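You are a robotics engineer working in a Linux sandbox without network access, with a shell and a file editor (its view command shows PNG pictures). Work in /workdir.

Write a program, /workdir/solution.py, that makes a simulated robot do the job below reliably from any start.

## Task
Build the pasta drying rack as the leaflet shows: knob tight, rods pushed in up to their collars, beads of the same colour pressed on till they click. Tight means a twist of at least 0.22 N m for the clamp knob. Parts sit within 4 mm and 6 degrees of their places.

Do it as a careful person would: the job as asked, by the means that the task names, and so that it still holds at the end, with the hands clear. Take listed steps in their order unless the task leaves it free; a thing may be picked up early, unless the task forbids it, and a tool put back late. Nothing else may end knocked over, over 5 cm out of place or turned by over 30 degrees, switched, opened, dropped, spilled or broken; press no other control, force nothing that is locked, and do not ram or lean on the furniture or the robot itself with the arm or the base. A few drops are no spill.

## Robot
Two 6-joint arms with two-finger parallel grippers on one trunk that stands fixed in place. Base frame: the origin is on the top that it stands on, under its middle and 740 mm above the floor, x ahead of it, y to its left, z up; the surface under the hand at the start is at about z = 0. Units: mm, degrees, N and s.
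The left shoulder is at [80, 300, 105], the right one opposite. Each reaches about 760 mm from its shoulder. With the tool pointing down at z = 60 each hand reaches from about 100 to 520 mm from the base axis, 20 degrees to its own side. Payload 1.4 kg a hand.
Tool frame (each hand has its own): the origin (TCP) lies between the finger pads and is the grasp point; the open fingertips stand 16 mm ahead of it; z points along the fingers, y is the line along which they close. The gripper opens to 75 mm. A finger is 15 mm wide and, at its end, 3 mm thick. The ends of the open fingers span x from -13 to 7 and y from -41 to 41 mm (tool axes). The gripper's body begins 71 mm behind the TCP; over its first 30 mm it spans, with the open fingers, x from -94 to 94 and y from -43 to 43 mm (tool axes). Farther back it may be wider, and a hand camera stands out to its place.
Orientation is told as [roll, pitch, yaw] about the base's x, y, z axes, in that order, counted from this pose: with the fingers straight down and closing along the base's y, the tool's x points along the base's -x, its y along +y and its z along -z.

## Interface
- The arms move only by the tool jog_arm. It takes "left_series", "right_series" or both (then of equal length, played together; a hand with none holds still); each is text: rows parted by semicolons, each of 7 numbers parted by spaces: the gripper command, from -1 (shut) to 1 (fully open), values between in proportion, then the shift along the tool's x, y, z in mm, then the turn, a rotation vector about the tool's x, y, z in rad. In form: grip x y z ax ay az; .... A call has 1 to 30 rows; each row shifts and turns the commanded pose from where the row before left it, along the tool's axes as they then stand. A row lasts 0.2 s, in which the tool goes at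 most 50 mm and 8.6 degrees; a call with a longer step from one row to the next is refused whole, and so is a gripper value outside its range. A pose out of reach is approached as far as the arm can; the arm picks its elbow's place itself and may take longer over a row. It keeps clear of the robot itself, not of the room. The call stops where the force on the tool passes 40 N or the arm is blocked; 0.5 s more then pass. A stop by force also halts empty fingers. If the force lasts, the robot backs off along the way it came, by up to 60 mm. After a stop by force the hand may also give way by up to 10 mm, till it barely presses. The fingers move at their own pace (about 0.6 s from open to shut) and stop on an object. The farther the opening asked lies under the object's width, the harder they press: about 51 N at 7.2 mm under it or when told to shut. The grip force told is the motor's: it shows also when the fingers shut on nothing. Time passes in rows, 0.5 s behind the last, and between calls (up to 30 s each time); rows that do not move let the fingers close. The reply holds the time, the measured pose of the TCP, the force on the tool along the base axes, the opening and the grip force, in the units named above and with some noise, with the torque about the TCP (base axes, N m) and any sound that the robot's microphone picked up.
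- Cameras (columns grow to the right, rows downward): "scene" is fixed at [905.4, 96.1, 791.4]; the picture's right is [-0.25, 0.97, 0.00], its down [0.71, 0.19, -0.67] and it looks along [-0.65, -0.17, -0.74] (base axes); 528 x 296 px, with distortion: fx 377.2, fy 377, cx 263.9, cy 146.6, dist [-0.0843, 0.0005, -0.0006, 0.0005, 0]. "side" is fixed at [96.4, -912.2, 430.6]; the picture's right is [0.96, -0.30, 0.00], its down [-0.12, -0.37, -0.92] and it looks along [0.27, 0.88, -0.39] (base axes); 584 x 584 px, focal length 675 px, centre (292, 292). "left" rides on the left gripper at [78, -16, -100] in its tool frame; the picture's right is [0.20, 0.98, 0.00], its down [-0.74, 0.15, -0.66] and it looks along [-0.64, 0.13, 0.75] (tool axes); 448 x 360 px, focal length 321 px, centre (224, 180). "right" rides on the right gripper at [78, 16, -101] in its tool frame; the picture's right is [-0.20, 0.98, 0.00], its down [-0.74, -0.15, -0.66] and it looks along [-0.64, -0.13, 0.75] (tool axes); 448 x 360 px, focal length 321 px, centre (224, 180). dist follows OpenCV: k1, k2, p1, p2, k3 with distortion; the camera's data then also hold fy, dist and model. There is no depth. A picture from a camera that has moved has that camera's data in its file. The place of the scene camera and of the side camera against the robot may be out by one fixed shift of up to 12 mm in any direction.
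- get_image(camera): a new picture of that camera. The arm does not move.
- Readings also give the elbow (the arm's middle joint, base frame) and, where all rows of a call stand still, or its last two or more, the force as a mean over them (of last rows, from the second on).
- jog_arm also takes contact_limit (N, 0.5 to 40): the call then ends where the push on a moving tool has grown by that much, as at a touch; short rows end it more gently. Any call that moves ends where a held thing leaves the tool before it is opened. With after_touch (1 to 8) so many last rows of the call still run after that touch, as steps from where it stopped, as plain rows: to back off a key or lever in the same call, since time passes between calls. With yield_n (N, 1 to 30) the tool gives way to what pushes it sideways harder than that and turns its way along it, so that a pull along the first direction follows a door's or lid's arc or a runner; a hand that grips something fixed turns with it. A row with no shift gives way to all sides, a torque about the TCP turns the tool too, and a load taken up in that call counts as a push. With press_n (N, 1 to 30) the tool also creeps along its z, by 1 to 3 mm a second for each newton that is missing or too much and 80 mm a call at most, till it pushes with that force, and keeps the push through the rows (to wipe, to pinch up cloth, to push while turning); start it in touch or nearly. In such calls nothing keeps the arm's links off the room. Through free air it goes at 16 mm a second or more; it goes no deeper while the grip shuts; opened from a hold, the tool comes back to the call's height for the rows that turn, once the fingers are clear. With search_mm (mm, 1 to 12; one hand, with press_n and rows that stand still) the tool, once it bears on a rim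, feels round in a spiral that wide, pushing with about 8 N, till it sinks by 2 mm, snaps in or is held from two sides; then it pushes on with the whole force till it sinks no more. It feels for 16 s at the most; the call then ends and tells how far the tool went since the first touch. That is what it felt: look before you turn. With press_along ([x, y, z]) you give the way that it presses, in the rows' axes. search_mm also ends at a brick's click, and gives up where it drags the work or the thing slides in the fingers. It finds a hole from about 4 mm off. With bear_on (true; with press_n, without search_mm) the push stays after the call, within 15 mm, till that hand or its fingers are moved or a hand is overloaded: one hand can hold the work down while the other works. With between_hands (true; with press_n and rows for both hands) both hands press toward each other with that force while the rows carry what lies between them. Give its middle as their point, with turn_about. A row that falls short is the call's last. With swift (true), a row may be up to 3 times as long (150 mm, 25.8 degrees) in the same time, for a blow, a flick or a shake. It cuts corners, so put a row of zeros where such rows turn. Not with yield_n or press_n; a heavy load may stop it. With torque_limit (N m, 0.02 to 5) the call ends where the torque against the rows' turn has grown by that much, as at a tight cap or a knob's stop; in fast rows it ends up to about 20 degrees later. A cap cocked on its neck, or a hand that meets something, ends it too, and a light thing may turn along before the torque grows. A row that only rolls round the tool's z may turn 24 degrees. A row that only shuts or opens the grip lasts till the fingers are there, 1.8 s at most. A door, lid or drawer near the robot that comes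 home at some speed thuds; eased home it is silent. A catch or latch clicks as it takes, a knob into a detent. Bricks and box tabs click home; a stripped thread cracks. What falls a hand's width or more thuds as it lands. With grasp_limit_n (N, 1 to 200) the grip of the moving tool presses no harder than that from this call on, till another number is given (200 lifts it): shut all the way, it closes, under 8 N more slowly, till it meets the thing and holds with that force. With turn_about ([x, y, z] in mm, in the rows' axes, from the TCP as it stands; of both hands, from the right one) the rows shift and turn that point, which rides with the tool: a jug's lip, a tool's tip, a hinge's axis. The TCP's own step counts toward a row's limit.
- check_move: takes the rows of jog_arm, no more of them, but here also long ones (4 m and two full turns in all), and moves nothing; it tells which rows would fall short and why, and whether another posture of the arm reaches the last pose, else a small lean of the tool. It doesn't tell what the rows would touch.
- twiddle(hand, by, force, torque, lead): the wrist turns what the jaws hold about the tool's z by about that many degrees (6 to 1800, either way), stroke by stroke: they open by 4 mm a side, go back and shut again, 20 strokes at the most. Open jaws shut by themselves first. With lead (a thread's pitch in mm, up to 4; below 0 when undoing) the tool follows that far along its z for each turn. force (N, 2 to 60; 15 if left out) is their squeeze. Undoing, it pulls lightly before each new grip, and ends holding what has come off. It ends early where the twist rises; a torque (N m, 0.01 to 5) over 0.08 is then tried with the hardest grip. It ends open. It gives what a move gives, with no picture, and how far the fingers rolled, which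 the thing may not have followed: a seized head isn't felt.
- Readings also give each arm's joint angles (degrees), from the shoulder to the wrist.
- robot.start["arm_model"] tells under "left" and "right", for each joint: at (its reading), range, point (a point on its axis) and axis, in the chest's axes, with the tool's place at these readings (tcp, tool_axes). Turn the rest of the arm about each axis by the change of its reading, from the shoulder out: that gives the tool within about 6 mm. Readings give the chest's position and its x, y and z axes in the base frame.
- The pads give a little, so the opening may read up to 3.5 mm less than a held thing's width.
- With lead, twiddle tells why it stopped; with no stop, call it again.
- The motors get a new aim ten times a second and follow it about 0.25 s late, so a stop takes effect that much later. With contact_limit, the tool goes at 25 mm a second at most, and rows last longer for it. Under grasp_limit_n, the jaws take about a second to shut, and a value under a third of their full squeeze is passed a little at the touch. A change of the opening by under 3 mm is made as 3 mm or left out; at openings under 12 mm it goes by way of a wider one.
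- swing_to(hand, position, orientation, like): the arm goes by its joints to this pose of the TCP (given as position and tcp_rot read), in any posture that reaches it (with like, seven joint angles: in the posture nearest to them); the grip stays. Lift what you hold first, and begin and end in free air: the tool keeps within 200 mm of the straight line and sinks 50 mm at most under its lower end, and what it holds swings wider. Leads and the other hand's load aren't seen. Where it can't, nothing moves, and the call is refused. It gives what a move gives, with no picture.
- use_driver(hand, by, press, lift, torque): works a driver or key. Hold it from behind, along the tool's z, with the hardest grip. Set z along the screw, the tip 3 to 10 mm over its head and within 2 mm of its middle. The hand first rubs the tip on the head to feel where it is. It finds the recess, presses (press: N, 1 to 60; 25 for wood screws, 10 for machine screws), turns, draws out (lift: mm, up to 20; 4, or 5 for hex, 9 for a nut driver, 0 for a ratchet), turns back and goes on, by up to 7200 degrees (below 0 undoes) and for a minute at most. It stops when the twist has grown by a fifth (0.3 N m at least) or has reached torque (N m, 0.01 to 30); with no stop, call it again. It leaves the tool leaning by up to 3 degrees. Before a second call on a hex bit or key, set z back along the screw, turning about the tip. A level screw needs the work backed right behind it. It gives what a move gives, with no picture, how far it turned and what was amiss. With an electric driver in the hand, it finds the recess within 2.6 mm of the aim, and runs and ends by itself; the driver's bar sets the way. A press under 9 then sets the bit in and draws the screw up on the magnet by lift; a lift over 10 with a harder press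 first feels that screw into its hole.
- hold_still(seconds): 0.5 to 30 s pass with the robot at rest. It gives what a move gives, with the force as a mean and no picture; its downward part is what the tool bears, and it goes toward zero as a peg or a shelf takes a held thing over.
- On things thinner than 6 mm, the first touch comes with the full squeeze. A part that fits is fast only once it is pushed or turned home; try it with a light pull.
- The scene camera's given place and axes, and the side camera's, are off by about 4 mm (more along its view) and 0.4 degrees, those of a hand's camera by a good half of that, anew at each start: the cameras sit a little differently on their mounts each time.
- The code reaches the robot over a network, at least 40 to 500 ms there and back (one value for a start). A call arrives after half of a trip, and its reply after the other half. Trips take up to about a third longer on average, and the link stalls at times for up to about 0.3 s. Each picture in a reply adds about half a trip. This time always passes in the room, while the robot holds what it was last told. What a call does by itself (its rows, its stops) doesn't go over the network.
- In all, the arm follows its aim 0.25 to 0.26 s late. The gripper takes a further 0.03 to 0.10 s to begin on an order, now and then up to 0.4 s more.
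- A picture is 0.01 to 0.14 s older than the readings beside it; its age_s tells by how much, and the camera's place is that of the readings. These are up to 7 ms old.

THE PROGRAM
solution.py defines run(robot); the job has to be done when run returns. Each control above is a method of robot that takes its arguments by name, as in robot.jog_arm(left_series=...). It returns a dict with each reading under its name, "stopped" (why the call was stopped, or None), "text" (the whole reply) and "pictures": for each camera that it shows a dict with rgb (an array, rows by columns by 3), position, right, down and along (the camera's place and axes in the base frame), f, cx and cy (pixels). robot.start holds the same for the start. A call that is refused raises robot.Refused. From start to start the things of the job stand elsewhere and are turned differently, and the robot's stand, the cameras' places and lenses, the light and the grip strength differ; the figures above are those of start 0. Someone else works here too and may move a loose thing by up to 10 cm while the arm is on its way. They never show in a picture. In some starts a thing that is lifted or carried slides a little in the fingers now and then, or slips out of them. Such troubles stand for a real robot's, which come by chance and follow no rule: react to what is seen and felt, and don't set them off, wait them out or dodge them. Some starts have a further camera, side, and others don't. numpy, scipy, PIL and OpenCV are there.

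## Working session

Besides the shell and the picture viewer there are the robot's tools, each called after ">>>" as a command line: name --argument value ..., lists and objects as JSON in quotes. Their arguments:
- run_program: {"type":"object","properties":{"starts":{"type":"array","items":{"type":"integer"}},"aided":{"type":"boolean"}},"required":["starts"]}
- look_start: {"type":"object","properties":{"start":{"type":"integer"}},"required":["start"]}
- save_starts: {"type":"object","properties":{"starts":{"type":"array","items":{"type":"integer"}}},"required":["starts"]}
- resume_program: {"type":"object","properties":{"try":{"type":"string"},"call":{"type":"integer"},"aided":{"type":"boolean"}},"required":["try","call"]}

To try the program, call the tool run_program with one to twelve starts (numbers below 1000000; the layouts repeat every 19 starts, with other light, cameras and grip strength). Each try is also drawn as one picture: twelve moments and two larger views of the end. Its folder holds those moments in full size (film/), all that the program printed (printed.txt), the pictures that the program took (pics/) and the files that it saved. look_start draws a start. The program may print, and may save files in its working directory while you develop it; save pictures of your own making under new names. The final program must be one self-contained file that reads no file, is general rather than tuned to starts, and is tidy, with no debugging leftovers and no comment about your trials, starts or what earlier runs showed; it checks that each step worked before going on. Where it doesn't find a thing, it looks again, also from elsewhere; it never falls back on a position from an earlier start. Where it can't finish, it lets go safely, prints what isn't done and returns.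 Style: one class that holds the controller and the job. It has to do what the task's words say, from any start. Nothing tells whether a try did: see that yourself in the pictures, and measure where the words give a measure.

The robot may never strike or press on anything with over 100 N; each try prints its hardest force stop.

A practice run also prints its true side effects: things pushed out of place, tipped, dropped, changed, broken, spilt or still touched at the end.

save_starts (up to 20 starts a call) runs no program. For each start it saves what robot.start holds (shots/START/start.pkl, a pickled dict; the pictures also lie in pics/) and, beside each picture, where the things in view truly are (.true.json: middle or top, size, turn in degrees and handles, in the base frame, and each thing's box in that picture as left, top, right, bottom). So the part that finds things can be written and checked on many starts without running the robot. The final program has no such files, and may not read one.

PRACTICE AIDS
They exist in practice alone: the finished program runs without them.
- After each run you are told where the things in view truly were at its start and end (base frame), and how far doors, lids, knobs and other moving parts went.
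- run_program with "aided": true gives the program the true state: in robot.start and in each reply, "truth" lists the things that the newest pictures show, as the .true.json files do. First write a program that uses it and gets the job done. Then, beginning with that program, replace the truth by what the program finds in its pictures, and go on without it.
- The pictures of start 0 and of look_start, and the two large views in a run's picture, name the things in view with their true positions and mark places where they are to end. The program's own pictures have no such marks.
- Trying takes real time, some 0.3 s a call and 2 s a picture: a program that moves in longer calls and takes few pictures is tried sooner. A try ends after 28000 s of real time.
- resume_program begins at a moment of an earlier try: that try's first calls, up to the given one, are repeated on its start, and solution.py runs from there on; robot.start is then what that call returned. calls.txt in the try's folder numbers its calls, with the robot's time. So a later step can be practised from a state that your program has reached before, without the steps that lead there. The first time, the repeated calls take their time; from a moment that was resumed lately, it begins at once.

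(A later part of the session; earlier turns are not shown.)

```bash
cd /workdir && cat src/e_see.py src/g_find.py
```

```text
# ---------------------------------------------------------------- the controller and the job

MODEL_DOUBT = doubt(0.2, 0.15)
LYING_DOUBT = doubt((30, 30, 0.3), (0.2, 0.2, 12))
LEAST_MATCH, LEAST_WORTH = 0.5, 0.45
SURPRISE = 25.0
REGIONS = {"base": ((300, 0), 220), "tray": ((320, 230), 160), "holder": ((320, -300), 160), "leaflet": ((450, 0), 160)}


class RackBuilder:
    """Keeps one joint estimate of the arms' errors, the cameras and the parts, and builds the rack with it."""

    def __init__(self, robot):
        self.robot, self.random = robot, np.random.default_rng(0)
        self.spread, self.things, self.arms = np.zeros((0, 0)), {}, {}
        for hand in HANDS:
            self.arms[hand] = new_arm(robot.start["arm_model"][hand], np.array(robot.start["chest position"]))
            self.arms[hand].slot = self.add_unknowns(np.diag(JOINT_DOUBTS.ravel() ** 2))
            self.arms[hand].shift_slot = self.add_unknowns(np.eye(3) * 40 ** 2)
        self.read(robot.start)
        for hand, arm in self.arms.items():
            self.expect(hand, None, arm.reading, doubt(3, 50))
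            arm.command = arm.reading
            arm.mount = inv(arm.reading) @ new_view(robot.start["pictures"][hand]).T
            self.add_thing(hand + " camera", new_shape())
            self.put(hand + " camera", hand, arm.mount, doubt(2.5, 0.25))
            self.add_thing(hand + " fingers", finger_outline())
            self.put(hand + " fingers", hand, np.eye(4), doubt(0.15, 0.1))
        self.add_thing("scene camera", new_shape())
        self.put("scene camera", None, new_view(robot.start["pictures"]["scene"]).T, doubt(9, 0.45))
        self.add_thing("mast", tube_shape((30, 0, 0), (-20, 0, 400), 45))
        self.put("mast", None, np.eye(4), doubt(0, 0))
        self.add_thing("tray", tray_shape(), turns=range(-45, 45, 8), step=9)
        self.add_thing("holder", holder_shape(), turns=range(-40, 41, 5), step=9)
        self.add_thing("leaflet", leaflet_shape(), turns=range(-30, 31, 5), step=10, loose=True, roughness=15)
        self.add_thing("base", base_shape(), turns=range(-90, 90, 10), step=9, loose=True)
        self.add_thing("post", post_shape(), turns=range(-90, 90, 30), twins=[90], step=6, level=-12, loose=True)
        self.add_thing("beam", beam_shape(), turns=range(0, 360, 6), twins=[180], step=6, level=BEAM_HALF[2], loose=True)
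        self.add_thing("disc", disc_shape(), loose=True)
        self.add_thing("knob", knob_shape(), loose=True)
        for colour in HOLES:
            self.add_thing(colour + " rod", rod_shape(colour), turns=range(0, 360, 4), level=21, loose=True)
            self.add_thing(colour + " bead", bead_shape(colour), twins=range(30, 360, 30), level=10, loose=True)

    # ------------------------------------------------------------ the estimate

    def add_unknowns(self, spread):
        first = len(self.spread)
        self.spread = block_diag(self.spread, spread)
        return slice(first, len(self.spread))

    def add_thing(self, name, shape, turns=(0,), twins=(), step=4, level=0.0, loose=False, roughness=1.0):
        """A search tries the turns at places a step apart, then the twins: turns that hardly change the outline.

        level tells how high the thing's origin lies over what it rests on."""
        self.things[name] = SimpleNamespace(shape=shape, turns=turns, twins=twins, step=step, level=level, parent=None,
                                            local=None, lost=False, roughness=roughness, freedom=LYING_DOUBT * loose,
                                            slot=self.add_unknowns(np.zeros((6, 6))))

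    def known(self, name):
        return self.things[name].local is not None

    def put(self, name, parent, local, spread):
        """Starts a thing's estimate anew, as a pose on its parent (a hand, another thing or the table)."""
        thing = self.things[name]
        thing.parent, thing.local, thing.lost = parent, local, False
        self.spread[thing.slot] = self.spread[:, thing.slot] = 0
        self.spread[thing.slot, thing.slot] = spread

    def loosen(self, name, spread):
        slot = self.things[name].slot
        self.spread[slot, slot] += spread

    def place(self, name):
        """Where a hand's tool or a thing truly is."""
        if name is None:
            return np.eye(4)
        if name in self.arms:
            return self.arms[name].true
        return self.place(self.things[name].parent) @ self.things[name].local

    def motions(self, name):
        """How a hand or thing moves in the base frame with each of the unknowns."""
        slopes = np.zeros((6, len(self.spread)))
        if name in self.arms:
            slopes[:, self.arms[name].slot] = self.arms[name].slopes
            slopes[:3, self.arms[name].shift_slot] = np.eye(3)
        elif name is not None:
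            slopes = self.motions(self.things[name].parent)
            slopes[:, self.things[name].slot] += adjoint(self.place(name))
        return slopes

    def slopes_between(self, frame, name):
        """How a thing moves against a frame with each of the unknowns, along its own axes."""
        return adjoint(inv(self.place(name))) @ (self.motions(name) - self.motions(frame))

    def spread_between(self, frame, name):
        slopes = self.slopes_between(frame, name)
        return slopes @ self.spread @ slopes.T

    def refresh(self, hand):
        arm = self.arms[hand]
        factors = error_factors(arm, arm.q)
        T, points, axes, _ = chain(arm, arm.q + (arm.errors * factors).sum(0))
        twists = np.radians(np.c_[np.cross(points + arm.shift, axes), axes].T)
        arm.true = shifted(T, arm.shift)
        arm.slopes = (twists[:, None] * factors).reshape(6, -1)

    def learn(self, slopes, information, pull):
        """One Kalman step; pull is the measured difference times its information."""
        shared = self.spread @ slopes.T
        gain = shared @ np.linalg.inv(np.eye(6) + information @ slopes @ shared)
        change = gain @ pull
        self.spread = self.spread - gain @ information @ shared.T
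        self.spread = (self.spread + self.spread.T) / 2
        for thing in self.things.values():
            if thing.local is not None:
                thing.local = nudge(thing.local, change[thing.slot])
        for hand, arm in self.arms.items():
            arm.errors = arm.errors + change[arm.slot].reshape(arm.errors.shape)
            arm.shift = arm.shift + change[arm.shift_slot]
            self.refresh(hand)

    def expect(self, name, frame, local, spread):
        """Takes it as measured that a thing lies at a pose in a frame."""
        information = np.linalg.inv(spread)
        miss = offset(self.place(name), self.place(frame) @ local)
        self.learn(self.slopes_between(frame, name), information, information @ miss)

    def attach(self, name, parent):
        """From now on the thing moves with this parent."""
        thing, change = self.things[name], np.eye(len(self.spread))
        change[thing.slot] = self.slopes_between(parent, name)
        thing.parent, thing.local = parent, inv(self.place(parent)) @ self.place(name)
        self.spread = change @ self.spread @ change.T

    def note_posture(self, hand, reading, near):
        """Takes in a new reading of the tool; joints that have turned sit anew in their backlash."""
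        arm = self.arms[hand]
        q = solve_joints(arm, reading, near)
        q = near if q is None else q
        turn = q - arm.q
        arm.play = np.clip(arm.play + turn / 0.15, -1, 1)
        kept = np.ones(len(self.spread))
        kept[arm.slot][-6:] = np.exp(-np.abs(turn) / 3)
        arm.errors[-1] *= kept[arm.slot][-6:]
        self.spread *= np.outer(kept, kept)
        self.spread[arm.slot, arm.slot] += np.diag((1 - kept[arm.slot] ** 2) * JOINT_DOUBTS.ravel() ** 2)
        arm.q, arm.reading = q, reading
        self.refresh(hand)

    def read(self, reply):
        for hand, arm in self.arms.items():
            self.note_posture(hand, tool_reading(reply, hand), np.array(reply[hand + "_joint angles"])[arm.joints])
            arm.gap, arm.force = reply[hand + "_finger_gap"], np.array(reply[hand + "_force"])
        return reply

    # ------------------------------------------------------------ seeing

    def picture(self, hand):
        view = new_view(self.robot.get_image(camera=hand)["pictures"][hand])
        arm, other = self.arms[hand], OTHER[hand]
        view.camera, view.hand, view.reading, view.q = hand + " camera", hand, view.T @ inv(arm.mount), arm.q
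        view.fingers, view.bodies = hand_shape(round(arm.gap), False), self.bodies(other, self.arms[other].q)
        return self.recall(view)

    def recall(self, view):
        """Sets the estimate to the posture in which a view was taken."""
        if view.hand:
            self.note_posture(view.hand, view.reading, view.q)
        view.T = self.place(view.camera)
        return view

    def solids(self, but=()):
        return [(thing.shape, self.place(name)) for name, thing in self.things.items()
                if name not in but and thing.local is not None and thing.shape.solids]

    def blockers(self, view, name):
        """All that may hide a thing in a view."""
        if not self.things[name].shape.solids:
            return [(*body, 0.7) for body in self.solids()]
        own = [(view.fingers, view.T @ inv(self.things[view.camera].local))] if view.hand else []
        return [(*body, 0.7) for body in self.solids([name]) + view.bodies + own]

    def track(self, view, name, guess=None, least=LEAST_MATCH):
        """Fits a thing near its expected pose. Tells whether it is there, or None if the view doesn't show it."""
        thing, expected, spread = self.things[name], self.place(name), self.spread_between(view.camera, name)
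        blockers = self.blockers(view, name)
        starts = [expected] if guess is None else [guess, expected]
        edges = outline(view, thing.shape, starts[0], blockers)
        if len(edges.points) < 20 or np.ptp(edges.pixels, axis=0).max() < 14:
            return None
        slopes = edge_slopes(view, expected, edges)
        blur = np.sqrt(((slopes @ spread) * slopes).sum(1).mean())
        room = 4 * spread + doubt(0.8, 0.6)
        if blur > 2.5:
            steps = self.random.multivariate_normal(np.zeros(6), spread * min(1, 8 / blur) ** 2, 5)
            starts += [nudge(starts[0], step) for step in steps]
        fits = [fit_edges(view, thing.shape, T, expected, room, blockers, int(np.clip(3 + 2 * blur, 4, 12)))
                for T in starts]
        fit = max(filter(None, fits), key=lambda fit: fit.match * fit.count ** 0.3, default=None)
        if fit is None or fit.match < least:
            return False
        step = offset(expected, fit.T)
        noise = thing.roughness ** 2 * MODEL_DOUBT + sight_doubt(view, fit) + doubt(*0.1 * size_of(step))
        if surprise(step, spread + noise) > SURPRISE:
            if surprise(step, spread + noise + thing.freedom) < SURPRISE:
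                self.loosen(name, thing.freedom)
            else:
                noise = noise + np.outer(step, step)
        soften = np.linalg.inv(np.eye(6) + fit.information @ noise)
        pull = (fit.information + np.linalg.inv(room)) @ step
        self.learn(self.slopes_between(view.camera, name), soften @ fit.information, soften @ pull)
        view.T, thing.lost = self.place(view.camera), False
        return True

    def ground(self, point, but=None):
        """The heights on which a thing at a point of the base frame may rest: two where it is near an edge."""
        levels = []
        for name, top in (("base", BASE_TOP), ("tray", TRAY_TOP), ("holder", HOLDER_TOP)):
            if name != but and self.known(name):
                beyond = (np.abs(apply(inv(self.place(name)), point)) - self.things[name].shape.high)[:2].max()
                if beyond < -10:
                    return [top]
                levels += [top] * int(beyond < 10)
        return levels + [0.0]

    def judge(self, views, name, T):
        """How well the views show a thing that lies about at T, and its fit in each of them."""
        fits, shape = [], self.things[name].shape
        for view in views:
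            sway = adjoint(inv(T)) @ view.sway
            spread = sway @ self.spread @ sway.T + doubt((6, 6, 0.3), (0.2, 0.2, 400 / shape.radius))
            fits.append(fit_edges(view, shape, T, T, spread, self.blockers(view, name), 9))
        shown = [fit for fit in fits if fit]
        if not shown:
            return 0, fits
        colours = np.concatenate([fit.colours for fit in shown])
        worth = np.average([fit.match for fit in shown], weights=[fit.count for fit in shown])
        share = min(sum(fit.edges.share for fit in shown), 1)
        return worth * min(share / 0.3, 1) * share ** 0.15 * (1 - 0.5 * (1 - colours).sum() / (len(colours) + 3)), fits

    def find(self, views, name, centre, reach, levels=(0.0,), turns=None):
        """Searches views for a thing that lies, on one of the levels, within reach of a centre."""
        thing, guesses = self.things[name], []
        for view, level in product(views, levels):
            view.sway = self.motions(self.recall(view).camera)
            rests = [flat(0, 0, level + thing.level, turn) for turn in (thing.turns if turns is None else turns)]
            guesses += [(score, T) for score, T in search_places(view, thing.shape, rests, centre, reach, thing.step)
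                        if score > 0.08 and (len(levels) == 1 or level in self.ground(T[:3, 3], name))]
        guesses = [T for _, T in sorted(guesses, key=lambda guess: -guess[0])[:8]]
        guesses += [T @ flat(0, 0, 0, turn) for T in guesses[:2] for turn in thing.twins]
        verdicts = [(*self.judge(views, name, T), T) for T in guesses]
        worth, fits, T = max(verdicts, default=(0, None, None),
                             key=lambda entry: (entry[0] - LEAST_WORTH) * sum(fit.count for fit in entry[1] if fit))
        if worth < LEAST_WORTH:
            return False
        sightings = sorted(((view, inv(view.T) @ fit.T, fit.match * fit.count) for view, fit in zip(views, fits) if fit),
                           key=lambda sighting: -sighting[2])
        self.put(name, None, T, LYING_DOUBT)
        for view, local, _ in sightings:
            self.track(self.recall(view), name, view.T @ local)
        return True

    def look(self, hand, *names):
        """Takes a picture, improves the estimate by the fixed things and the named ones, and tells which it saw."""
        view = self.picture(hand)
        for name in ("tray", "holder"):
            if self.known(name):
                self.track(view, name)
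        view.seen = {name: self.track(view, name) for name in names if self.known(name)}
        return view

    # ------------------------------------------------------------ finding the things

    def lookout(self, hand, turn):
        """A posture high up and near the arm's foot, turned toward the other arm."""
        arm = self.arms[hand]
        turn *= -np.sign(arm.foot[1])
        return solve_joints(arm, pose(arm.foot + spin(Z, turn) @ (190, 0, 205), heading(turn, 11)))

    def arm_bodies(self):
        return [body for hand, arm in self.arms.items() for body in self.bodies(hand, arm.q)]

    def look_round(self):
        """Lifts the hands and turns them over the table. Gives the fixed camera's view and each hand's views."""
        shots, views = [(self.robot.start["pictures"]["scene"], self.arm_bodies())], {hand: [] for hand in HANDS}
        for hand, arm in self.arms.items():
            self.move(hand, pose((*arm.reading[:2, 3], 230), heading(0, 28)), 30)
            self.swing(hand, [arm.q, self.lookout(hand, -25)])
        for hand, arm in self.arms.items():
            for turn in (58, 30, 0):
                self.swing(hand, [arm.q, self.lookout(hand, turn)])
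                views[hand].append(self.picture(hand))
                if turn == 58:
                    shots.append((self.robot.get_image(camera="scene")["pictures"]["scene"], self.arm_bodies()))
        overview = new_view(patched(shots))
        overview.camera, overview.hand, overview.bodies = "scene camera", None, []
        return overview, views

    def survey(self):
        """Finds the trays, the leaflet and the parts, and learns the arms' errors on the way."""
        overview, views = self.look_round()
        self.take_bearings(overview, views)
        rods = self.views_of("right", self.place("holder"), ((None, 5, 0, 0), (50, 15, 0, 0), (-35, 15, 0, 0)))
        parts = self.views_of("left", self.place("tray"), ((None, 5, -30, 0), (-50, 15, 0, -40), (20, 15, 40, 0)))
        self.find_parts(rods, parts)

    def views_of(self, hand, T, ways):
        views = []
        for toward, lean, x, y in ways:
            if self.go_see(hand, apply(T, (x, y, 20)), 285, toward, lean, 140):
                views.append(self.picture(hand))
        return views

    def take_bearings(self, overview, views):
        for name in ("base", "tray", "holder"):
            self.find([overview], name, *REGIONS[name])
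        for hand in HANDS:
            names = [name for name in ("base", "tray") if self.known(name)]
            for view in views[hand]:
                self.track(self.recall(view), hand + " fingers")
            tilt = pose(R=search_tilt(views[hand], [(self.things[name].shape, self.place(name)) for name in names]))
            guesses = [{name: inv(view.T @ tilt) @ self.place(name) for name in names} for view in views[hand]]
            for view, guess in zip(views[hand], guesses):
                for name in names:
                    self.track(self.recall(view), name, view.T @ guess[name], 0.6)
        both = views["left"] + views["right"]
        for name in ("base", "tray", "leaflet"):
            if not self.known(name):
                self.find(both, name, *REGIONS[name])
        self.find(views["left"], "post", self.place("tray")[:3, 3], 130, [TRAY_TOP])

    def find_parts(self, rods, parts):
        holder = self.place("holder")
        for colour in HOLES:
            self.find(rods, colour + " rod", holder[:3, 3], 100, [HOLDER_TOP], yaw_of(holder) + np.array([-3, 0, 3]))
        for view in rods:
            self.track(self.recall(view), "holder")
        if not self.known("post"):
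            self.find(parts, "post", self.place("tray")[:3, 3], 130, [TRAY_TOP])
        for name in ("beam", *(colour + " bead" for colour in HOLES), "disc", "knob"):
            self.find(parts, name, self.place("tray")[:3, 3], 140, [TRAY_TOP])
        for view in parts:
            self.track(self.recall(view), "tray")
```

```bash
cd /workdir && cat src/b_vision.py src/h_hands.py src/j_job.py src/z_run.py
```

```text
def ramp(value, low, high):
    return np.clip((value - low) / (high - low), 0, 1)


def paint_maps(rgb):
    """For each paint, how well each pixel agrees with it (0 to 1)."""
    smooth = cv2.GaussianBlur(rgb.astype(np.float32), (0, 0), 0.8)
    level = np.log(smooth + 6)
    warm, gold = level[..., 0] - level[..., 1], level[..., 1] - level[..., 2]
    bright = smooth.max(2)
    washed = ramp(bright, 235, 252)
    maps = {
        "any": np.ones_like(warm),
        "tray": ramp(warm - 0.1 * gold, 0.02, -0.06) * ramp(warm, -0.36, -0.26) * ramp(gold, 0.2, 0.32)
        * ramp(gold, 1.15, 0.95),
        "wood": ramp(gold + 0.25 * washed, 0.5, 0.6) * ramp(gold - 1.5 * warm, 0.05, 0.17) * ramp(bright, 35, 60)
        * ramp(warm + 0.2 * washed, 0.14, 0.22) * ramp(gold - 2 * warm - 0.15 * washed, 0.5, 0.35),
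        "brown": ramp(warm, 0.32, 0.42) * ramp(gold - 0.75 * warm, -0.1, 0.1),
        "dark": ramp(bright, 150, 90) * ramp(warm, -0.04, 0.04) * ramp(warm, 0.34, 0.24) * ramp(gold, 0.62, 0.48),
        "paper": ramp(bright, 70, 110) * ramp(warm, -0.06, 0.0) * ramp(warm + gold, 0.62, 0.48) * ramp(gold, 0.0, 0.08),
        "red": ramp(warm, 0.35, 0.55) * ramp(gold - 0.75 * warm, 0.1, -0.05),
        "yellow": ramp(gold - 2 * warm, 0.35, 0.55) * ramp(warm, -0.06, 0.02) * ramp(gold, 0.55, 0.7)
        * ramp(bright, 50, 90),
        "green": ramp(warm - 0.5 * gold, -0.44, -0.6) * ramp(warm, -0.08, -0.18),
        "blue": ramp(gold + warm, 0.2, -0.05),
    }
    return np.stack([maps[name] for name in PAINTS], -1).astype(np.float32)


def new_view(picture):
    """A picture without its lens's distortion, with the camera's given pose and the paint maps."""
    rgb, centre = np.asarray(picture["rgb"]), np.array([picture["cx"], picture["cy"]]) - 0.5
    if picture.get("dist") is not None:
        lens = np.array([[picture["f"], 0, centre[0]], [0, picture["f"], centre[1]], [0, 0, 1]])
        rgb = cv2.undistort(rgb, lens, np.asarray(picture["dist"], float))
    axes = Rotation.from_matrix(np.array([picture["right"], picture["down"], picture["along"]]).T).as_matrix()
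    smooth = cv2.GaussianBlur(rgb.astype(np.float32), (0, 0), 0.6)
    return SimpleNamespace(T=pose(picture["position"], axes), f=picture["f"], centre=centre, rgb=rgb, smooth=smooth,
                           coarse=np.log(cv2.GaussianBlur(smooth, (0, 0), 1.0) + 30), paints=paint_maps(rgb))


def patched(shots):
    """One picture from (picture, bodies) pairs of a fixed camera, each pixel from where the bodies are farthest."""
    view, rooms = new_view(shots[0][0]), []
    for _, bodies in shots:
        free = np.ones(view.rgb.shape[:2], np.uint8)
        for shape, T in bodies:
            corners = np.clip(project(view, apply(T, shape.cloud)), -5000, 5000).astype(np.int32)
            cv2.fillConvexPoly(free, cv2.convexHull(corners), 0)
        rooms.append(cv2.distanceTransform(free, cv2.DIST_L2, 3) - cv2.distanceTransform(1 - free, cv2.DIST_L2, 3))
    choice = np.argmax(rooms, axis=0)[None, ..., None]
    return dict(shots[0][0], rgb=np.take_along_axis(np.array([shot[0]["rgb"] for shot in shots]), choice, 0)[0])


def paint_at(view, pixels, paints):
    """Agreement of the pixels (one row of them for each entry of paints) with those paints."""
    height, width = view.rgb.shape[:2]
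    column = np.clip(np.rint(pixels[..., 0]), 0, width - 1).astype(int)
    row = np.clip(np.rint(pixels[..., 1]), 0, height - 1).astype(int)
    return view.paints[row, column, paints.reshape((-1,) + (1,) * (pixels.ndim - 2))]


def outline(view, shape, T, blockers):
    """The shape's edge points that the view should show; borders are those at which their paint ends."""
    eye = view.T[:3, 3]
    points, outs, paints = visible_edges(shape, apply(inv(T), eye))
    world = apply(T, points)
    pixels = project(view, world)
    keep = in_frame(view, pixels, 4) & ((world - eye) @ view.T[:3, 2] > 20)
    keep[keep] = ~hidden(eye, world[keep], [(shape, T, -0.3), *blockers])
    world, outs = world[keep], outs[keep] @ T[:3, :3].T
    beyond = 2 * (world + 2 * outs) - eye
    alike = [(shape, T, 0), *(body for body in blockers if body[0].paint == shape.paint)]
    borders = (paints[keep] > 0) & ((paints[keep] != shape.paint) | ~hidden(eye, beyond, alike))
    return SimpleNamespace(points=points[keep], pixels=pixels[keep], normals=unit((outs @ view.T[:3, :3])[:, :2]),
                           outs=outs, paints=paints[keep], borders=borders, share=keep.sum() / max(len(keep), 1))


def edge_profiles(view, edges, reach):
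    """For the places along each edge point's normal: their worth with and nearly without the paint, and offsets."""
    steps = np.arange(-reach - 2, reach + 3)
    line = edges.pixels[:, None] + steps[:, None] * edges.normals[:, None]
    along = edges.normals[:, None, ::-1] * (1.2, -1.2)
    colour = sum(sample(view.smooth, line + k * along) for k in (-1, 0, 1)) / 3
    slope = np.linalg.norm(colour[:, 2:] - colour[:, :-2], axis=2)
    before, middle, after = slope[:, :-2], slope[:, 1:-1], slope[:, 2:]
    peak = (middle >= before) & (middle > after)
    places = steps[2:-2] + np.where(peak, 0.5 * (after - before) / np.maximum(2 * middle - before - after, 1e-3), 0)
    contrast = middle / (colour[:, 2:-2].mean(2) + 30)
    own = paint_at(view, line[:, 2:-2] - 2 * edges.normals[:, None], edges.paints)
    own *= 1 - edges.borders[:, None] * paint_at(view, line[:, 2:-2] + 2.5 * edges.normals[:, None], edges.paints)
    strength = peak * ramp(contrast, 0.05, 0.2) * in_frame(view, line[:, 2:-2])
    return strength * (0.35 + 0.65 * own), strength * (0.75 + 0.25 * own), places


def edge_slopes(view, T, edges):
    """How far each edge point moves along its normal, in pixels, for a nudge of the shape."""
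    in_view = inv(view.T) @ T
    local = apply(in_view, edges.points)
    n, depth = edges.normals, local[:, 2:]
    push = np.c_[n, -(n * local[:, :2]).sum(1, keepdims=True) / depth] * view.f / depth @ in_view[:3, :3]
    return np.c_[push, np.cross(edges.points, push)]


def fit_edges(view, shape, start, expected, spread, blockers, reach=8):
    """Fits a shape to the picture's edges, from start on, held to expected by the covariance spread."""
    T, firmness = start, np.linalg.inv(spread + np.diag([1e-4] * 3 + [1e-8] * 3))
    for reach in (reach, max(reach // 2, 3), 3, 2):
        edges = outline(view, shape, T, blockers)
        if len(edges.points) < 10:
            return None
        worth, strength, places = edge_profiles(view, edges, reach + 1)
        slopes, pull = edge_slopes(view, T, edges), offset(T, expected)
        rows, step = np.arange(len(worth)), np.zeros(6)
        for width in np.geomspace(reach * 0.6, max(reach * 0.2, 0.6), 5):
            miss = places - (slopes @ step)[:, None]
            votes = worth / (1 + (miss / width) ** 2) ** 2
            best = votes.argmax(1)
            weight = votes[rows, best] / (0.6 + width) ** 2
            information = slopes.T @ (slopes * weight[:, None])
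            step = np.linalg.solve(information + firmness, slopes.T @ (weight * places[rows, best]) + firmness @ pull)
        T = nudge(T, step)
    support = (strength * np.exp(-(miss / 1.3) ** 2)).max(1)
    colours = paint_at(view, edges.pixels - 2 * edges.normals, edges.paints)[edges.paints >= PAINTS.index("red")]
    return SimpleNamespace(T=T, information=information, match=support.mean(), count=len(support), edges=edges,
                           support=support, colours=colours)


def sight_doubt(view, fit):
    """How wrong a fit's distance may be, since blur and rounded edges change a thing's size in the picture."""
    sight = apply(inv(fit.T), view.T[:3, 3]) - fit.edges.points.mean(0)
    sight = np.r_[sight * 0.6 / np.ptp(fit.edges.pixels, axis=0).mean(), 0, 0, 0]
    return np.outer(sight, sight)


def border_score(view, inner, outer, paints):
    """For points just inside and outside of a border: how well the picture shows the paint ending there."""
    inner, outer = project(view, inner), project(view, outer)
    seen = in_frame(view, inner) & in_frame(view, outer)
    contrast = ramp(np.linalg.norm(sample(view.coarse, inner) - sample(view.coarse, outer), axis=-1), 0.08, 0.3)
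    return (seen * (0.3 * contrast + 0.7 * (paint_at(view, inner, paints) - paint_at(view, outer, paints)))).sum(0)


def border_points(view, shape, T, count):
    """Some points on a shape's borders, whether in the picture or not, their ways outward and their paints."""
    wide = SimpleNamespace(T=pose(view.T[:3, 3], align(Z, T[:3, 3] - view.T[:3, 3])), f=0.1, centre=view.centre,
                           rgb=view.rgb)
    edges = outline(wide, shape, T, [])
    rows = np.flatnonzero(edges.borders)
    if len(rows):
        shares = np.cumsum(np.bincount(edges.paints[rows])[edges.paints[rows]] ** -0.6)
        rows = rows[np.searchsorted(shares, np.linspace(0, shares[-1], count))]
    return apply(T, edges.points[rows]), edges.outs[rows], edges.paints[rows]


def search_places(view, shape, rests, centre, reach, step, count=5):
    """The likeliest poses of a shape that lies as one of the rests, shifted to within reach of centre."""
    cells = int(np.ceil(reach / 80))
    middles = (np.arange(cells) - (cells - 1) / 2) * 2 * reach / cells
    shifts, found = grid(*[np.arange(-reach / cells, reach / cells + 1, step)] * 2, 0), []
    for middle, rest in product(grid(centre[0] + middles, centre[1] + middles, 0), rests):
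        points, outs, paints = border_points(view, shape, shifted(rest, middle), 60)
        points, outs = points[:, None] + shifts, 0.7 * step * outs[:, None]
        score = border_score(view, points - outs, points + outs, paints) / 60
        found.append((score.max(), shifted(rest, middle + shifts[score.argmax()])))
    return sorted(found, key=lambda entry: -entry[0])[:count]


def search_tilt(views, bodies):
    """The turn of a camera, the same in all of its views, by which they agree best with the known bodies."""
    turns = Rotation.from_rotvec(np.radians(grid(*[np.arange(-9, 9.1, 0.75)] * 2, np.arange(-7.5, 8, 1.5))))
    score = 0
    for view, (shape, T) in product(views, bodies):
        points, outs, paints = border_points(view, shape, T, 50)
        ends = [np.einsum("kji,nj->nki", turns.as_matrix(), apply(inv(view.T), points + side * outs))
                for side in (-6, 6)]
        score = score + border_score(view, *(apply(view.T, end) for end in ends), paints)
    return turns[score.argmax()].as_matrix()

    # ------------------------------------------------------------ handling

    def best_goal(self, hand, name, held_as, goal, way, but=()):
        """Of the poses that look like the goal, the handiest for a thing held so, and its trouble.

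        way lists shifts of the base frame by which the thing must also be able to lie off the goal."""
        kind, obstacles = KINDS[name.split()[-1]], self.obstacles(hand, [name, OTHER[hand], *but])
        choices = [(self.trouble(hand, [shifted(goal @ same, step) @ inv(held_as) for step in way], obstacles,
                                 kind.width + 6) + kind.liking(goal @ same @ inv(held_as), self.arms[hand]), goal @ same)
                   for same in kind.sames]
        return min(choices, key=lambda choice: choice[0])

    def plan_grasp(self, name, hands, goal, way, but=()):
        """The hand and the tool's pose on a thing by which it is best taken from where it lies to a goal."""
        kind, lying, best = KINDS[name.split()[-1]], self.place(name), (np.inf, None, None)
        for (rank, grasp), hand in product(enumerate(kind.grasps), hands):
            cost = rank + 4 * hands.index(hand)
            if cost < best[0]:
                cost += self.best_goal(hand, name, inv(grasp), goal, way, but)[0]
            obstacles = self.obstacles(hand, [name, OTHER[hand]])
            for same in kind.sames if cost < best[0] else ():
                T = lying @ same @ grasp
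                total = cost + kind.liking(T, self.arms[hand])
                if total < best[0]:
                    poses = [T @ pose(-APPROACH * Z), T @ pose(-APPROACH / 2 * Z), T, shifted(T, 30 * Z)]
                    total += self.trouble(hand, poses, obstacles, kind.gap)
                    best = min(best, (total, hand, same @ grasp), key=lambda choice: choice[0])
        return best[1:]

    def take_in_hand(self, hand, name):
        """The jaws have centred the thing and squared it."""
        kind, local = KINDS[name.split()[-1]], inv(self.place(hand)) @ self.place(name)
        for axis in kind.axes:
            direction = local[:3, :3] @ axis
            local = turned(local, align(direction, direction * (1, 0, 1)), np.zeros(3))
        direction = local[:3, :3] @ kind.axes[0]
        local = shifted(local, -Y * local[1, 3])
        spread = adjoint(inv(local))
        self.put(name, hand, local, spread @ doubt((1.5, 0.3, 1.5), (0.8, 2, 0.8)) @ spread.T)
        self.things[name].freedom = spread @ doubt((6, 0.5, 6), (1.5, 8, 1.5)) @ spread.T
        self.arms[hand].held = name

    def pick(self, hand, name, grasp):
        kind, arm = KINDS[name.split()[-1]], self.arms[hand]
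        self.set_gap(hand, kind.gap)
        if not self.travel(hand, self.place(name) @ grasp @ pose(-APPROACH * Z)):
            return False
        for back in (18, 0):
            if not self.look(hand, name).seen[name]:
                return False
            self.move(hand, self.place(name) @ grasp @ pose(-back * Z), 8)
        self.settle(hand, self.place(name) @ grasp, within=0.8, tries=3)
        self.set_gap(hand, 0)
        if abs(arm.gap - kind.width) > 4:
            return False
        self.take_in_hand(hand, name)
        self.move(hand, shifted(self.place(hand), 30 * Z), 8)
        return self.look(hand, name).seen[name]

    def tool_for(self, name, T):
        """Where the tool must be for the thing in its jaws to be at T."""
        return T @ inv(self.things[name].local)

    def watch(self, hand, name, goal, points, distance, toward=None, lean=15.0):
        """Posts the other hand's camera where it sees the points once the held thing is at the goal."""
        q = self.aim(hand, self.tool_for(name, goal))
        extra = self.bodies(hand, q) + [(self.things[name].shape, goal)]
        return self.go_see(OTHER[hand], points, distance, toward, lean, 125, extra)

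    def line_up(self, hand, name, target, local, tip, way, rounds=3):
        """Brings the tip of a held thing to where it is with the thing at a pose on the target, by both cameras."""
        for _ in range(rounds):
            for eye in (OTHER[hand], hand):
                self.look(eye, target, name)
            goal, free = self.place(target) @ local, self.place(target)[:3, :3] @ way
            miss = apply(goal, tip) - apply(self.place(name), tip)
            self.settle(hand, self.tool_for(name, goal), apply(self.things[name].local, tip), 0.6, 4, free)
            if np.linalg.norm(miss - (miss @ free) * free) < 1.5:
                return True
        return False

    def press(self, hand, direction, force, rows=3, **options):
        along = [round(float(v), 4) for v in self.place(hand)[:3, :3].T @ direction]
        return self.pause(hand, rows, press_n=force, press_along=along, **options)

    def let_go(self, hand, name, parent, local, spread, back=45.0):
        """Opens the jaws on a thing that now sits on a parent, and draws the tool back along the fingers."""
        self.relax(hand)
        self.set_gap(hand, KINDS[name.split()[-1]].gap)
        self.arms[hand].held = None
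        self.put(name, parent, local, spread)
        self.move(hand, self.place(hand) @ pose(-back * Z), 10)

    # ------------------------------------------------------------ the job

    def build(self):
        self.survey()


def run(robot):
    RackBuilder(robot).build()
```

```bash
cd /workdir && cat devh.py ex7.py off.py sv.py lg.sh mk.sh; ls runs; ls
```

```text
# ======================= DEV HARNESS =======================
import pickle, time, traceback, os
np.set_printoptions(linewidth=200, suppress=True, precision=2)
class Rec:
    def __init__(s, robot, n0=0):
        s.r = robot; s.start = robot.start; s.Refused = robot.Refused; s.calls = []; s.n = n0; s.truth = {}; s.t = 0; s.see(robot.start)
    def see(s, r):
        tr = r.get('truth') or []
        if isinstance(tr, dict): tr = tr['things']
        for t in tr: s.truth[t['name']] = dict(t, n=s.n)
        s.t = r.get('time', s.t)
    def __getattr__(s, k):
        f = getattr(s.r, k)
        def call(**kw):
            r = f(**kw); s.n += 1; s.see(r); s.calls.append((s.n, k, kw, dict(r))); return r
        return call
LOG = None
def say(*a):
    global LOG
    if LOG is None: LOG = open('log.txt', 'w')
    print(*a, file=LOG, flush=True)
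def fmt(T): return '%s y%.1f t%.1f' % (T[:3, 3].round(1), yaw_of(T), angle(T[:3, 2], Z))
_fit = fit_edges; FITS = []
def fit_edges(*a, **k):
    f = _fit(*a, **k); FITS.append(f); return f
class Dev(RackBuilder):
    marks = {}
    def picture(s, hand):
        v = super().picture(hand); v.n = s.robot.n; say('#%d t%.0f PIC %s' % (v.n, s.robot.t, hand)); return v
    def track(s, view, name, *a, **k):
        FITS.clear(); T0 = inv(view.T) @ s.place(name); W0 = s.place(name); r = super().track(view, name, *a, **k)
        F = [f for f in FITS if f]
        if F:
            f = max(F, key=lambda f: f.match * f.count ** .3); o = offset(W0, f.T)
            s.marks.setdefault(getattr(view, 'n', 0), []).append((name, r, f.edges.pixels.astype(np.float32), f.support.astype(np.float32)))
            if name not in ('tray', 'holder') or not r or np.abs(o[:3]).max() > 2:
                say('    %-12s %s m%.2f n%d d%s %s -> %s' % (name, r, f.match, f.count, o[:3].round(1), np.degrees(o[3:]).round(1), fmt(s.place(name))))
        return r
    def judge(s, views, name, T):
        r = super().judge(views, name, T); s.worths.append((round(float(r[0]), 2), T[:3, 3].round().astype(int).tolist(), round(yaw_of(T)))); return r
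    def find(s, view, name, *a, **k):
        t = time.time(); s.worths = []; r = super().find(view, name, *a, **k); say('   find', name, r, '%.1fs' % (time.time() - t), sorted(s.worths)[::-1][:4]); return r
    def drive(s, hand, poses, **o):
        a = s.arms[hand]; p0 = a.true[:3, 3]; r = super().drive(hand, poses, **o)
        known = ('time', 'left', 'right', 'chest')
        extra = [l for l in r['text'].split('\n') if not l.startswith(known) or 'reach' in l or ' hand' in l]
        say('#%d t%.0f %s %dr %s d%s at%s e%s F%s M%s gap%.1f/%.0f %s' % (s.robot.n, s.robot.t, hand[0], len(poses), {k: np.round(v, 2).tolist() for k, v in o.items()} or '', (a.true[:3, 3] - p0).round(1), a.true[:3, 3].round(1),
            (a.reading[:3, 3] - poses[-1][:3, 3]).round(1), a.force, r[hand + '_moment'], a.gap, r[hand + '_finger_force'], ' | '.join(extra)))
        return r
    def mark(s, tag):
        if not CKS: return
        d = {k: v for k, v in s.__dict__.items() if k != 'robot'}
        pickle.dump((s.robot.n, d), open('ck_%s.pkl' % tag.replace(' ', '_'), 'wb')); say('=== CHECKPOINT', tag, s.robot.n)
    def dump(s):
        for c in s.robot.calls:
            for p in c[3].get('pictures', {}).values():
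                if 'rgb' in p and not KEEP: p['jpg'] = cv2.imencode('.jpg', p.pop('rgb'), [1, 95])[1]
        pickle.dump(dict(start=s.robot.start, calls=s.robot.calls, marks=s.marks), open('log.pkl', 'wb'))
def run(robot):
    if RESUME:
        n, d = pickle.load(open(RESUME, 'rb')); c = Dev.__new__(Dev); c.__dict__.update(d); c.robot = Rec(robot, n)
        if 'left_position' in robot.start: c.read(robot.start)
        c.marks = {}
    else: c = Dev(Rec(robot))
    try: script(c)
    except BaseException: say(traceback.format_exc()); print(traceback.format_exc()[-700:])
    c.dump(); print('calls', c.robot.n, 'pics', sum(k[1] == 'get_image' for k in c.robot.calls), 'cpu %.0f' % time.process_time())
KEEP = True; RESUME = None; CKS = True
def script(c): c.build()
RESUME='/workdir/runs/012_start5/ck_post_done.pkl'
def st(c,ref,h='left'):
    a=c.arms[h]; say('     q',a.q,'off',(c.place(h)-ref)[:3,3],np.degrees(rotvec(c.place(h)[:3,:3]@ref[:3,:3].T)))
def mount(c,name,target,seat,depth,tip,over,see,hands=('left','right')):
    way=[(0,0,0),(0,0,depth+5),(0,0,over+8)]
    hand,grasp=c.plan_grasp(name,list(hands),c.place(target)@seat,way,[target])
    say('grasp',hand,grasp[:3,3],angle(grasp[:3,2],-Z))
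    c.park(OTHER[hand])
    ok=c.pick(hand,name,grasp); say('picked',ok); c.mark(name+'_up')
    assert ok
    cost,goal=c.best_goal(hand,name,c.things[name].local,c.place(target)@seat,way,[target])
    local=inv(c.place(target))@goal
    say('watch',c.watch(hand,name,shifted(goal,(depth+5)*Z),apply(c.place(target),see),230,70 if hand=='left' else -70))
    c.look(OTHER[hand],target)
    assert c.travel(hand,c.tool_for(name,shifted(c.place(target)@local,(over+8)*Z)))
    if over>depth:
        for eye in HANDS: c.look(eye,target,name)
        c.move(hand,c.tool_for(name,shifted(c.place(target)@local,(depth+5)*Z)),8,contact_limit=10)
    say('line',c.line_up(hand,name,target,shifted(local,(depth+5)*Z),tip,Z))
    c.mark(name+'_over')
    goal=c.tool_for(name,c.place(target)@local)
    c.correct(hand,shifted(goal,-2*Z),4,contact_limit=10); st(c,goal,hand)
    for eye in HANDS: c.look(eye,target,name)
    say('rel',fmt(inv(c.place(target))@c.place(name)))
    c.mark(name+'_in')
    return hand,local
def script(c):
    for name,target,z,depth,tip,over,see in (
        ('beam','post',145,24,(0,0,-13),50,[(0,0,150),(0,0,175)]),('disc','post',158,23,(0,0,0),23,[(0,0,165),(0,0,190)])):
        hand,local=mount(c,name,target,pose((0,0,z)),depth,tip,over,see)
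        c.let_go(hand,name,target,local,doubt((.5,.5,2),1))
        for eye in HANDS: c.look(eye,*{'base','post',name})
        say('rel',fmt(inv(c.place(target))@c.place(name))); c.mark(name+'_done')
    mount(c,'knob','post',pose((0,0,181)),0,(0,0,0),0,[(0,0,175),(0,0,195)])
# offline: load the whole source + harness, replay recorded calls
import sys,glob,pickle,os
for _f in sorted(glob.glob('/workdir/src/[a-y]_*.py')): globals().setdefault('_src',[]).append(open(_f).read())
exec(compile(''.join(_src)+open('/workdir/devh.py').read(),'src','exec'))
from mont import mont
from lib import load
from dev import draw,rundir,tpose
from shapes_dev import NAMES
LOG=sys.stdout; CKS=False
def runlog(n,st=None):
    L=pickle.load(open(rundir(n,st)+'/log.pkl','rb'))
    for c in L['calls']:
        for p in c[3].get('pictures',{}).values():
            if 'jpg' in p: p['rgb']=cv2.imdecode(p['jpg'],1)
    return L
class Replay:
    Refused=RuntimeError
    def __init__(s,L): s.start=L['start']; s.it=iter(L['calls']); s.fake=not any(c[2].get('camera')=='scene' for c in L['calls'])
    def __getattr__(s,k):
        def call(**kw):
            if kw.get('camera')=='scene' and s.fake: return s.start
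            c=next(s.it); assert c[1]==k,(c[0],c[1],k); return c[3]
        return call
def truth_poses(t):
    o={NAMES[n][0]:tpose(v,NAMES[n][2],NAMES[n][1]) for n,v in t.items() if n in NAMES}
    if 'pasta drying rack leaflet' in t: o['leaflet']=tpose(t['pasta drying rack leaflet'],0,90)@pose((-96.5,0,0))
    return o
def overlay(L,n,marks=None,scale=1,crop=None,gamma=.7):
    c=[c for c in L['calls'] if c[0]==n][0]; cam=c[2]['camera']; v=SimpleNamespace(rgb=c[3]['pictures'][cam]['rgb']); it=[]
    for name,ok,px,sup in (L['marks'] if marks is None else marks).get(n,[]):
        it+=[(px[sup>.25],(255,0,0) if ok else (255,255,0)),(px[sup<=.25],(0,0,255))]
    im=draw(v,it,scale,crop,gamma,cam in HANDS); cv2.putText(im,'%d %s'%(n,cam),(4,16),0,.55,(0,255,255),2); return im
def ck(n,tag,st=None):
    k,d=pickle.load(open(rundir(n,st)+'/ck_%s.pkl'%tag,'rb')); c=Dev.__new__(Dev); c.__dict__.update(d); return c
def errors(c,T):
    o=[]
    for n,P in T.items():
        if not c.known(n): o.append(n+' MISSING'); continue
        per=1 if n in('disc','knob') else 180 if n in ('base','post') else 360
        o.append('%s %s %.0f'%(n,(c.place(n)-P)[:3,3].round().astype(int),wrap(yaw_of(c.place(n))-yaw_of(P),per)))
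    return ' | '.join(o)
# sv.py run start cols scale n1 n2 ... | a:b
from off import *
L=runlog(sys.argv[1],sys.argv[2]); pics=[k[0] for k in L['calls'] if k[1]=='get_image']; ns=[]
for a in sys.argv[5:]:
    if ':' in a: lo,hi=map(int,a.split(':')); ns+=[n for n in pics if lo<=n<=hi]
    else: ns.append(int(a))
mont([overlay(L,n,{} if os.environ.get('RAW') else None,float(sys.argv[4])) for n in ns],'v/a.png',int(sys.argv[3]))
#!/bin/bash
# lg.sh run [start] [from-pattern]
d=$(ls -d runs/$(printf %03d $1)_start${2:-*} | head -1)
sed -n "/${3:-.}/,\$p" $d/log.txt | grep -v -E "^(left|right|chest|time)[_ :]" | sed 's/  */ /g; s/\[ /[/g; s/ \]/]/g' | cut -c1-${W:-260}
#!/bin/bash
# mk.sh            -> final program;  mk.sh dev [script.py] -> with logging harness
cd /workdir; cat src/[a-z]_*.py > solution.py
if [ "$1" = dev ]; then cat devh.py >> solution.py; [ -n "$2" ] && cat "$2" >> solution.py; fi
python3 -m py_compile solution.py && wc -l solution.py
002_start3
003_start0
004_start7
005_start11
005_start5
005_start7
006_start12
007_start0
007_start13
007_start16
007_start18
007_start3
007_start4
007_start9
008_start19
008_start22
008_start23
008_start28
009_start0
009_start23
009_start28
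010_start5
011_start5
012_start5
013_start5
__pycache__
cal5.pkl
cal5b.pkl
dev.py
devh.py
dims.json
ex1.py
ex2.py
ex3.py
ex4.py
ex5.py
ex6.py
ex7.py
ex_head.py
kin.py
lg.sh
lib.py
mk.sh
mont.py
off.py
pics
runs
sh.py
shapes_dev.py
shots
solution.py
src
start0
sv.py
t1.py
t10.py
t11.py
t12.py
t13.py
t14.py
t15.py
t16.py
t17.py
t18.py
t19.py
t2.py
t20.py
t21.py
t22.py
t23.py
t3.py
t4.py
t5.py
t5b.py
t6.py
t7.py
t8.py
t9.py
v
```

```bash
cd /workdir; ./lg.sh 13 | head -90
```

```text
grasp right [0. 0. 7.] 32.0
#66 t116 l 15r d[-39.2 370.2 48.] at[250.6 331.9 205.3] e[2.1 0.1 -0.4] F[2.6 -1.3 2.] M[0.01, 0.06, 0.06] gap56.4/0 
#67 t117 r 1r d[-0.1 0.7 0.2] at[275.6 -179.4 159.4] e[0.6 0.5 0.3] F[-0.5 -0.4 0.] M[0.02, 0.03, 0.02] gap56.1/0 
#68 t122 r 17r d[32.5 289.1 -79.1] at[308.1 109.8 80.3] e[0.1 -1.8 2.1] F[1.4 2.1 0.] M[0.01, 0.03, 0.11] gap56.1/0 
#69 t122 PIC right
 tray True m0.74 n47 d[0.7 -1.3 3.3] [0.1 0. 0.1] -> [333.1 192.7 -0.2] y-0.5 t0.3
 beam True m0.89 n226 d[-0.7 -0.5 -0.6] [0. -0. 0.1] -> [333.1 112.1 28.9] y-0.4 t0.1
#70 t124 r 6r d[13.7 4. -21.3] at[321.9 115.2 56.5] e[-0.2 1.9 5.1] F[0.5 0.9 1.] M[0.02, 0.04, -0.02] gap56.1/0 
#71 t124 PIC right
 beam True m0.81 n231 d[1.3 -0.4 -0.9] [-0. -0.2 0.1] -> [333.2 112.1 28.7] y-0.4 t0.1
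#72 t126 r 5r d[11.7 -2.6 -15.9] at[333.2 112.9 40.7] e[-0.2 1.1 4.8] F[1.9 3.2 0.9] M[-0.09, 0.02, -0.01] gap56.1/0 
#73 t127 r 1r d[1. -1. -4.8] at[334.1 111.9 35.8] e[0.8 0.7 4.] F[0.1 0.6 -0.3] M[-0.02, -0.01, -0.04] gap56.1/0 
#74 t128 r 1r d[-0.3 -0.8 -1.8] at[333.8 111.1 34.1] e[1.2 -0.2 2.3] F[-2.7 -5.2 -0.2] M[0.0, -0.02, -0.08] gap56.1/0 
#75 t129 r 1r d[-0.2 1.6 0.3] at[333.7 112.7 34.4] e[1.6 1. 1.7] F[2. 5.2 1.3] M[-0.07, -0.02, 0.02] gap56.1/0 
#76 t130 r 1r d[-0. -0.2 -0.3] at[333.6 112.5 34.] e[1.5 0.7 1.2] F[-3.5 -7. -0.1] M[0.06, -0.02, -0.02] gap29.7/50 
#77 t132 r 6r d[-1.1 -2. 22.8] at[332.5 110.4 56.8] e[-1.2 -1.8 -7.1] F[-0.7 -0.5 -2.2] M[0.03, -0.02, 0.0] gap29.7/50 
#78 t132 PIC right
 beam True m0.68 n216 d[-2.1 0.3 1.1] [-0.3 0.4 -0.3] -> [330.2 110.5 52.7] y-0.2 t1.6
picked True
=== CHECKPOINT beam_up 78
watch False
#79 t132 PIC left
#80 t138 r 12r d[-16. -144.3 153.5] at[316.5 -33.9 210.4] e[-0. 1.5 -3.2] F[0.3 0.7 0.7] M[0.02, -0.04, -0.02] gap29.7/50 
#81 t138 PIC left
#82 t138 PIC right
 beam True m0.56 n215 d[-0.2 0.1 0.] [-0.1 -0. -0.] -> [314.2 -34. 206.2] y7.6 t0.7
#83 t140 r 6r {'contact_limit': 10} d[-1.3 -2.3 -29.6] at[315.3 -36.1 180.9] e[-1. -0.6 -3.9] F[1.1 0.9 1.5] M[-0.01, -0.02, -0.02] gap29.7/50 
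#84 t140 PIC left
#85 t140 PIC right
 beam True m0.56 n215 d[-0.1 0. 0.] [-0.1 -0. -0.] -> [312.6 -36.2 175.9] y7.7 t1.4
#86 t143 r 2r d[-0.3 -0.2 2.] at[314.7 -36.1 182.1] e[-2.2 -0.9 -5.9] F[-0.1 1. -1.4] M[0.0, 0.01, -0.03] gap29.7/50 
#87 t144 r 1r d[0.4 0.6 1.6] at[315.2 -35.4 183.7] e[-3.3 -0.2 -6.] F[2.4 2.8 -0.8] M[0.01, 0.07, 0.08] gap29.7/50 
#88 t144 r 1r d[1. -0.3 1.] at[316.2 -35.7 184.7] e[-2.9 -0.8 -5.9] F[-0.5 1.9 -1.9] M[-0.04, 0.07, 0.03] gap29.7/50 
#89 t144 PIC left
#90 t144 PIC right
 beam True m0.55 n215 d[-0. 0.1 0.1] [-0. -0. 0.] -> [313.9 -35.9 180.4] y7.5 t0.3
line True
=== CHECKPOINT beam_over 90
#91 t148 r 10r {'contact_limit': 10} d[2.3 1.9 -2.8] at[318.6 -33.8 181.8] e[-1.4 0.4 22.3] F[-0.4 0. 2.6] M[-0.06, 0.06, 0.0] gap29.7/51 stopped in row 9 (right hand): the force on the tool changed by as much as was asked; the commanded pose now lies on the r
 q [50.72 2.91 91.49 56.04 108.64 37.48] off [2.31 1.75 26.17] [2.86 -2.33 0.22]
#92 t148 PIC left
#93 t148 PIC right
 beam True m0.57 n216 d[-0.1 0. 0.2] [-0.1 0.4 0.1] -> [316.5 -33.9 177.7] y7.7 t3.4
rel [2.7 1.4 171.3] y0.2 t3.5
=== CHECKPOINT beam_in 93
#94 t150 r 1r d[-0.4 -0.7 -0.3] at[318.3 -34.6 181.7] e[-0.6 -0.7 -0.4] F[-0.9 -0.6 -0.2] M[0.04, 0.0, -0.01] gap29.7/50 
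#95 t151 r 1r d[-0. 0.1 -0.1] at[318.3 -34.5 181.5] e[-0.8 -0.5 -0.6] F[-1.5 -0.8 -0.8] M[0.03, 0.01, 0.0] gap55.8/0 
#96 t153 r 7r d[-23.2 -5. 32.6] at[295.1 -39.5 214.2] e[1.1 1.2 -3.9] F[0.5 -2.1 -3.8] M[0.07, -0.01, 0.07] gap55.8/0 
#97 t153 PIC left
#98 t153 PIC right
 post False m0.35 n44 d[-0.3 -0.1 -0.6] [-0.1 -0.2 0.] -> [313.5 -35.9 6.4] y7.5 t0.2
 beam False m0.29 n165 d[0.1 1.1 -1.3] [0.2 0.3 -1.5] -> [313.9 -35.7 151.4] y7.5 t0.2
rel [0. 0. 145.] y-0.0 t0.0
=== CHECKPOINT beam_done 98
Traceback (most recent call last):
 File "solution.py", line 1458, in run
 try: script(c)
 ~~~~~~^^^
 File "solution.py", line 1492, in script
 hand,local=mount(c,name,target,pose((0,0,z)),depth,tip,over,see)
 ~~~~~^^^^^^^^^^^^^^^^^^^^^^^^^^^^^^^^^^^^^^^^^^^^^^^^
 File "solution.py", line 1469, in mount
 say('grasp',hand,grasp[:3,3],angle(grasp[:3,2],-Z))
 ~~~~~^^^^^^
TypeError: 'NoneType' object is not subscriptable
```

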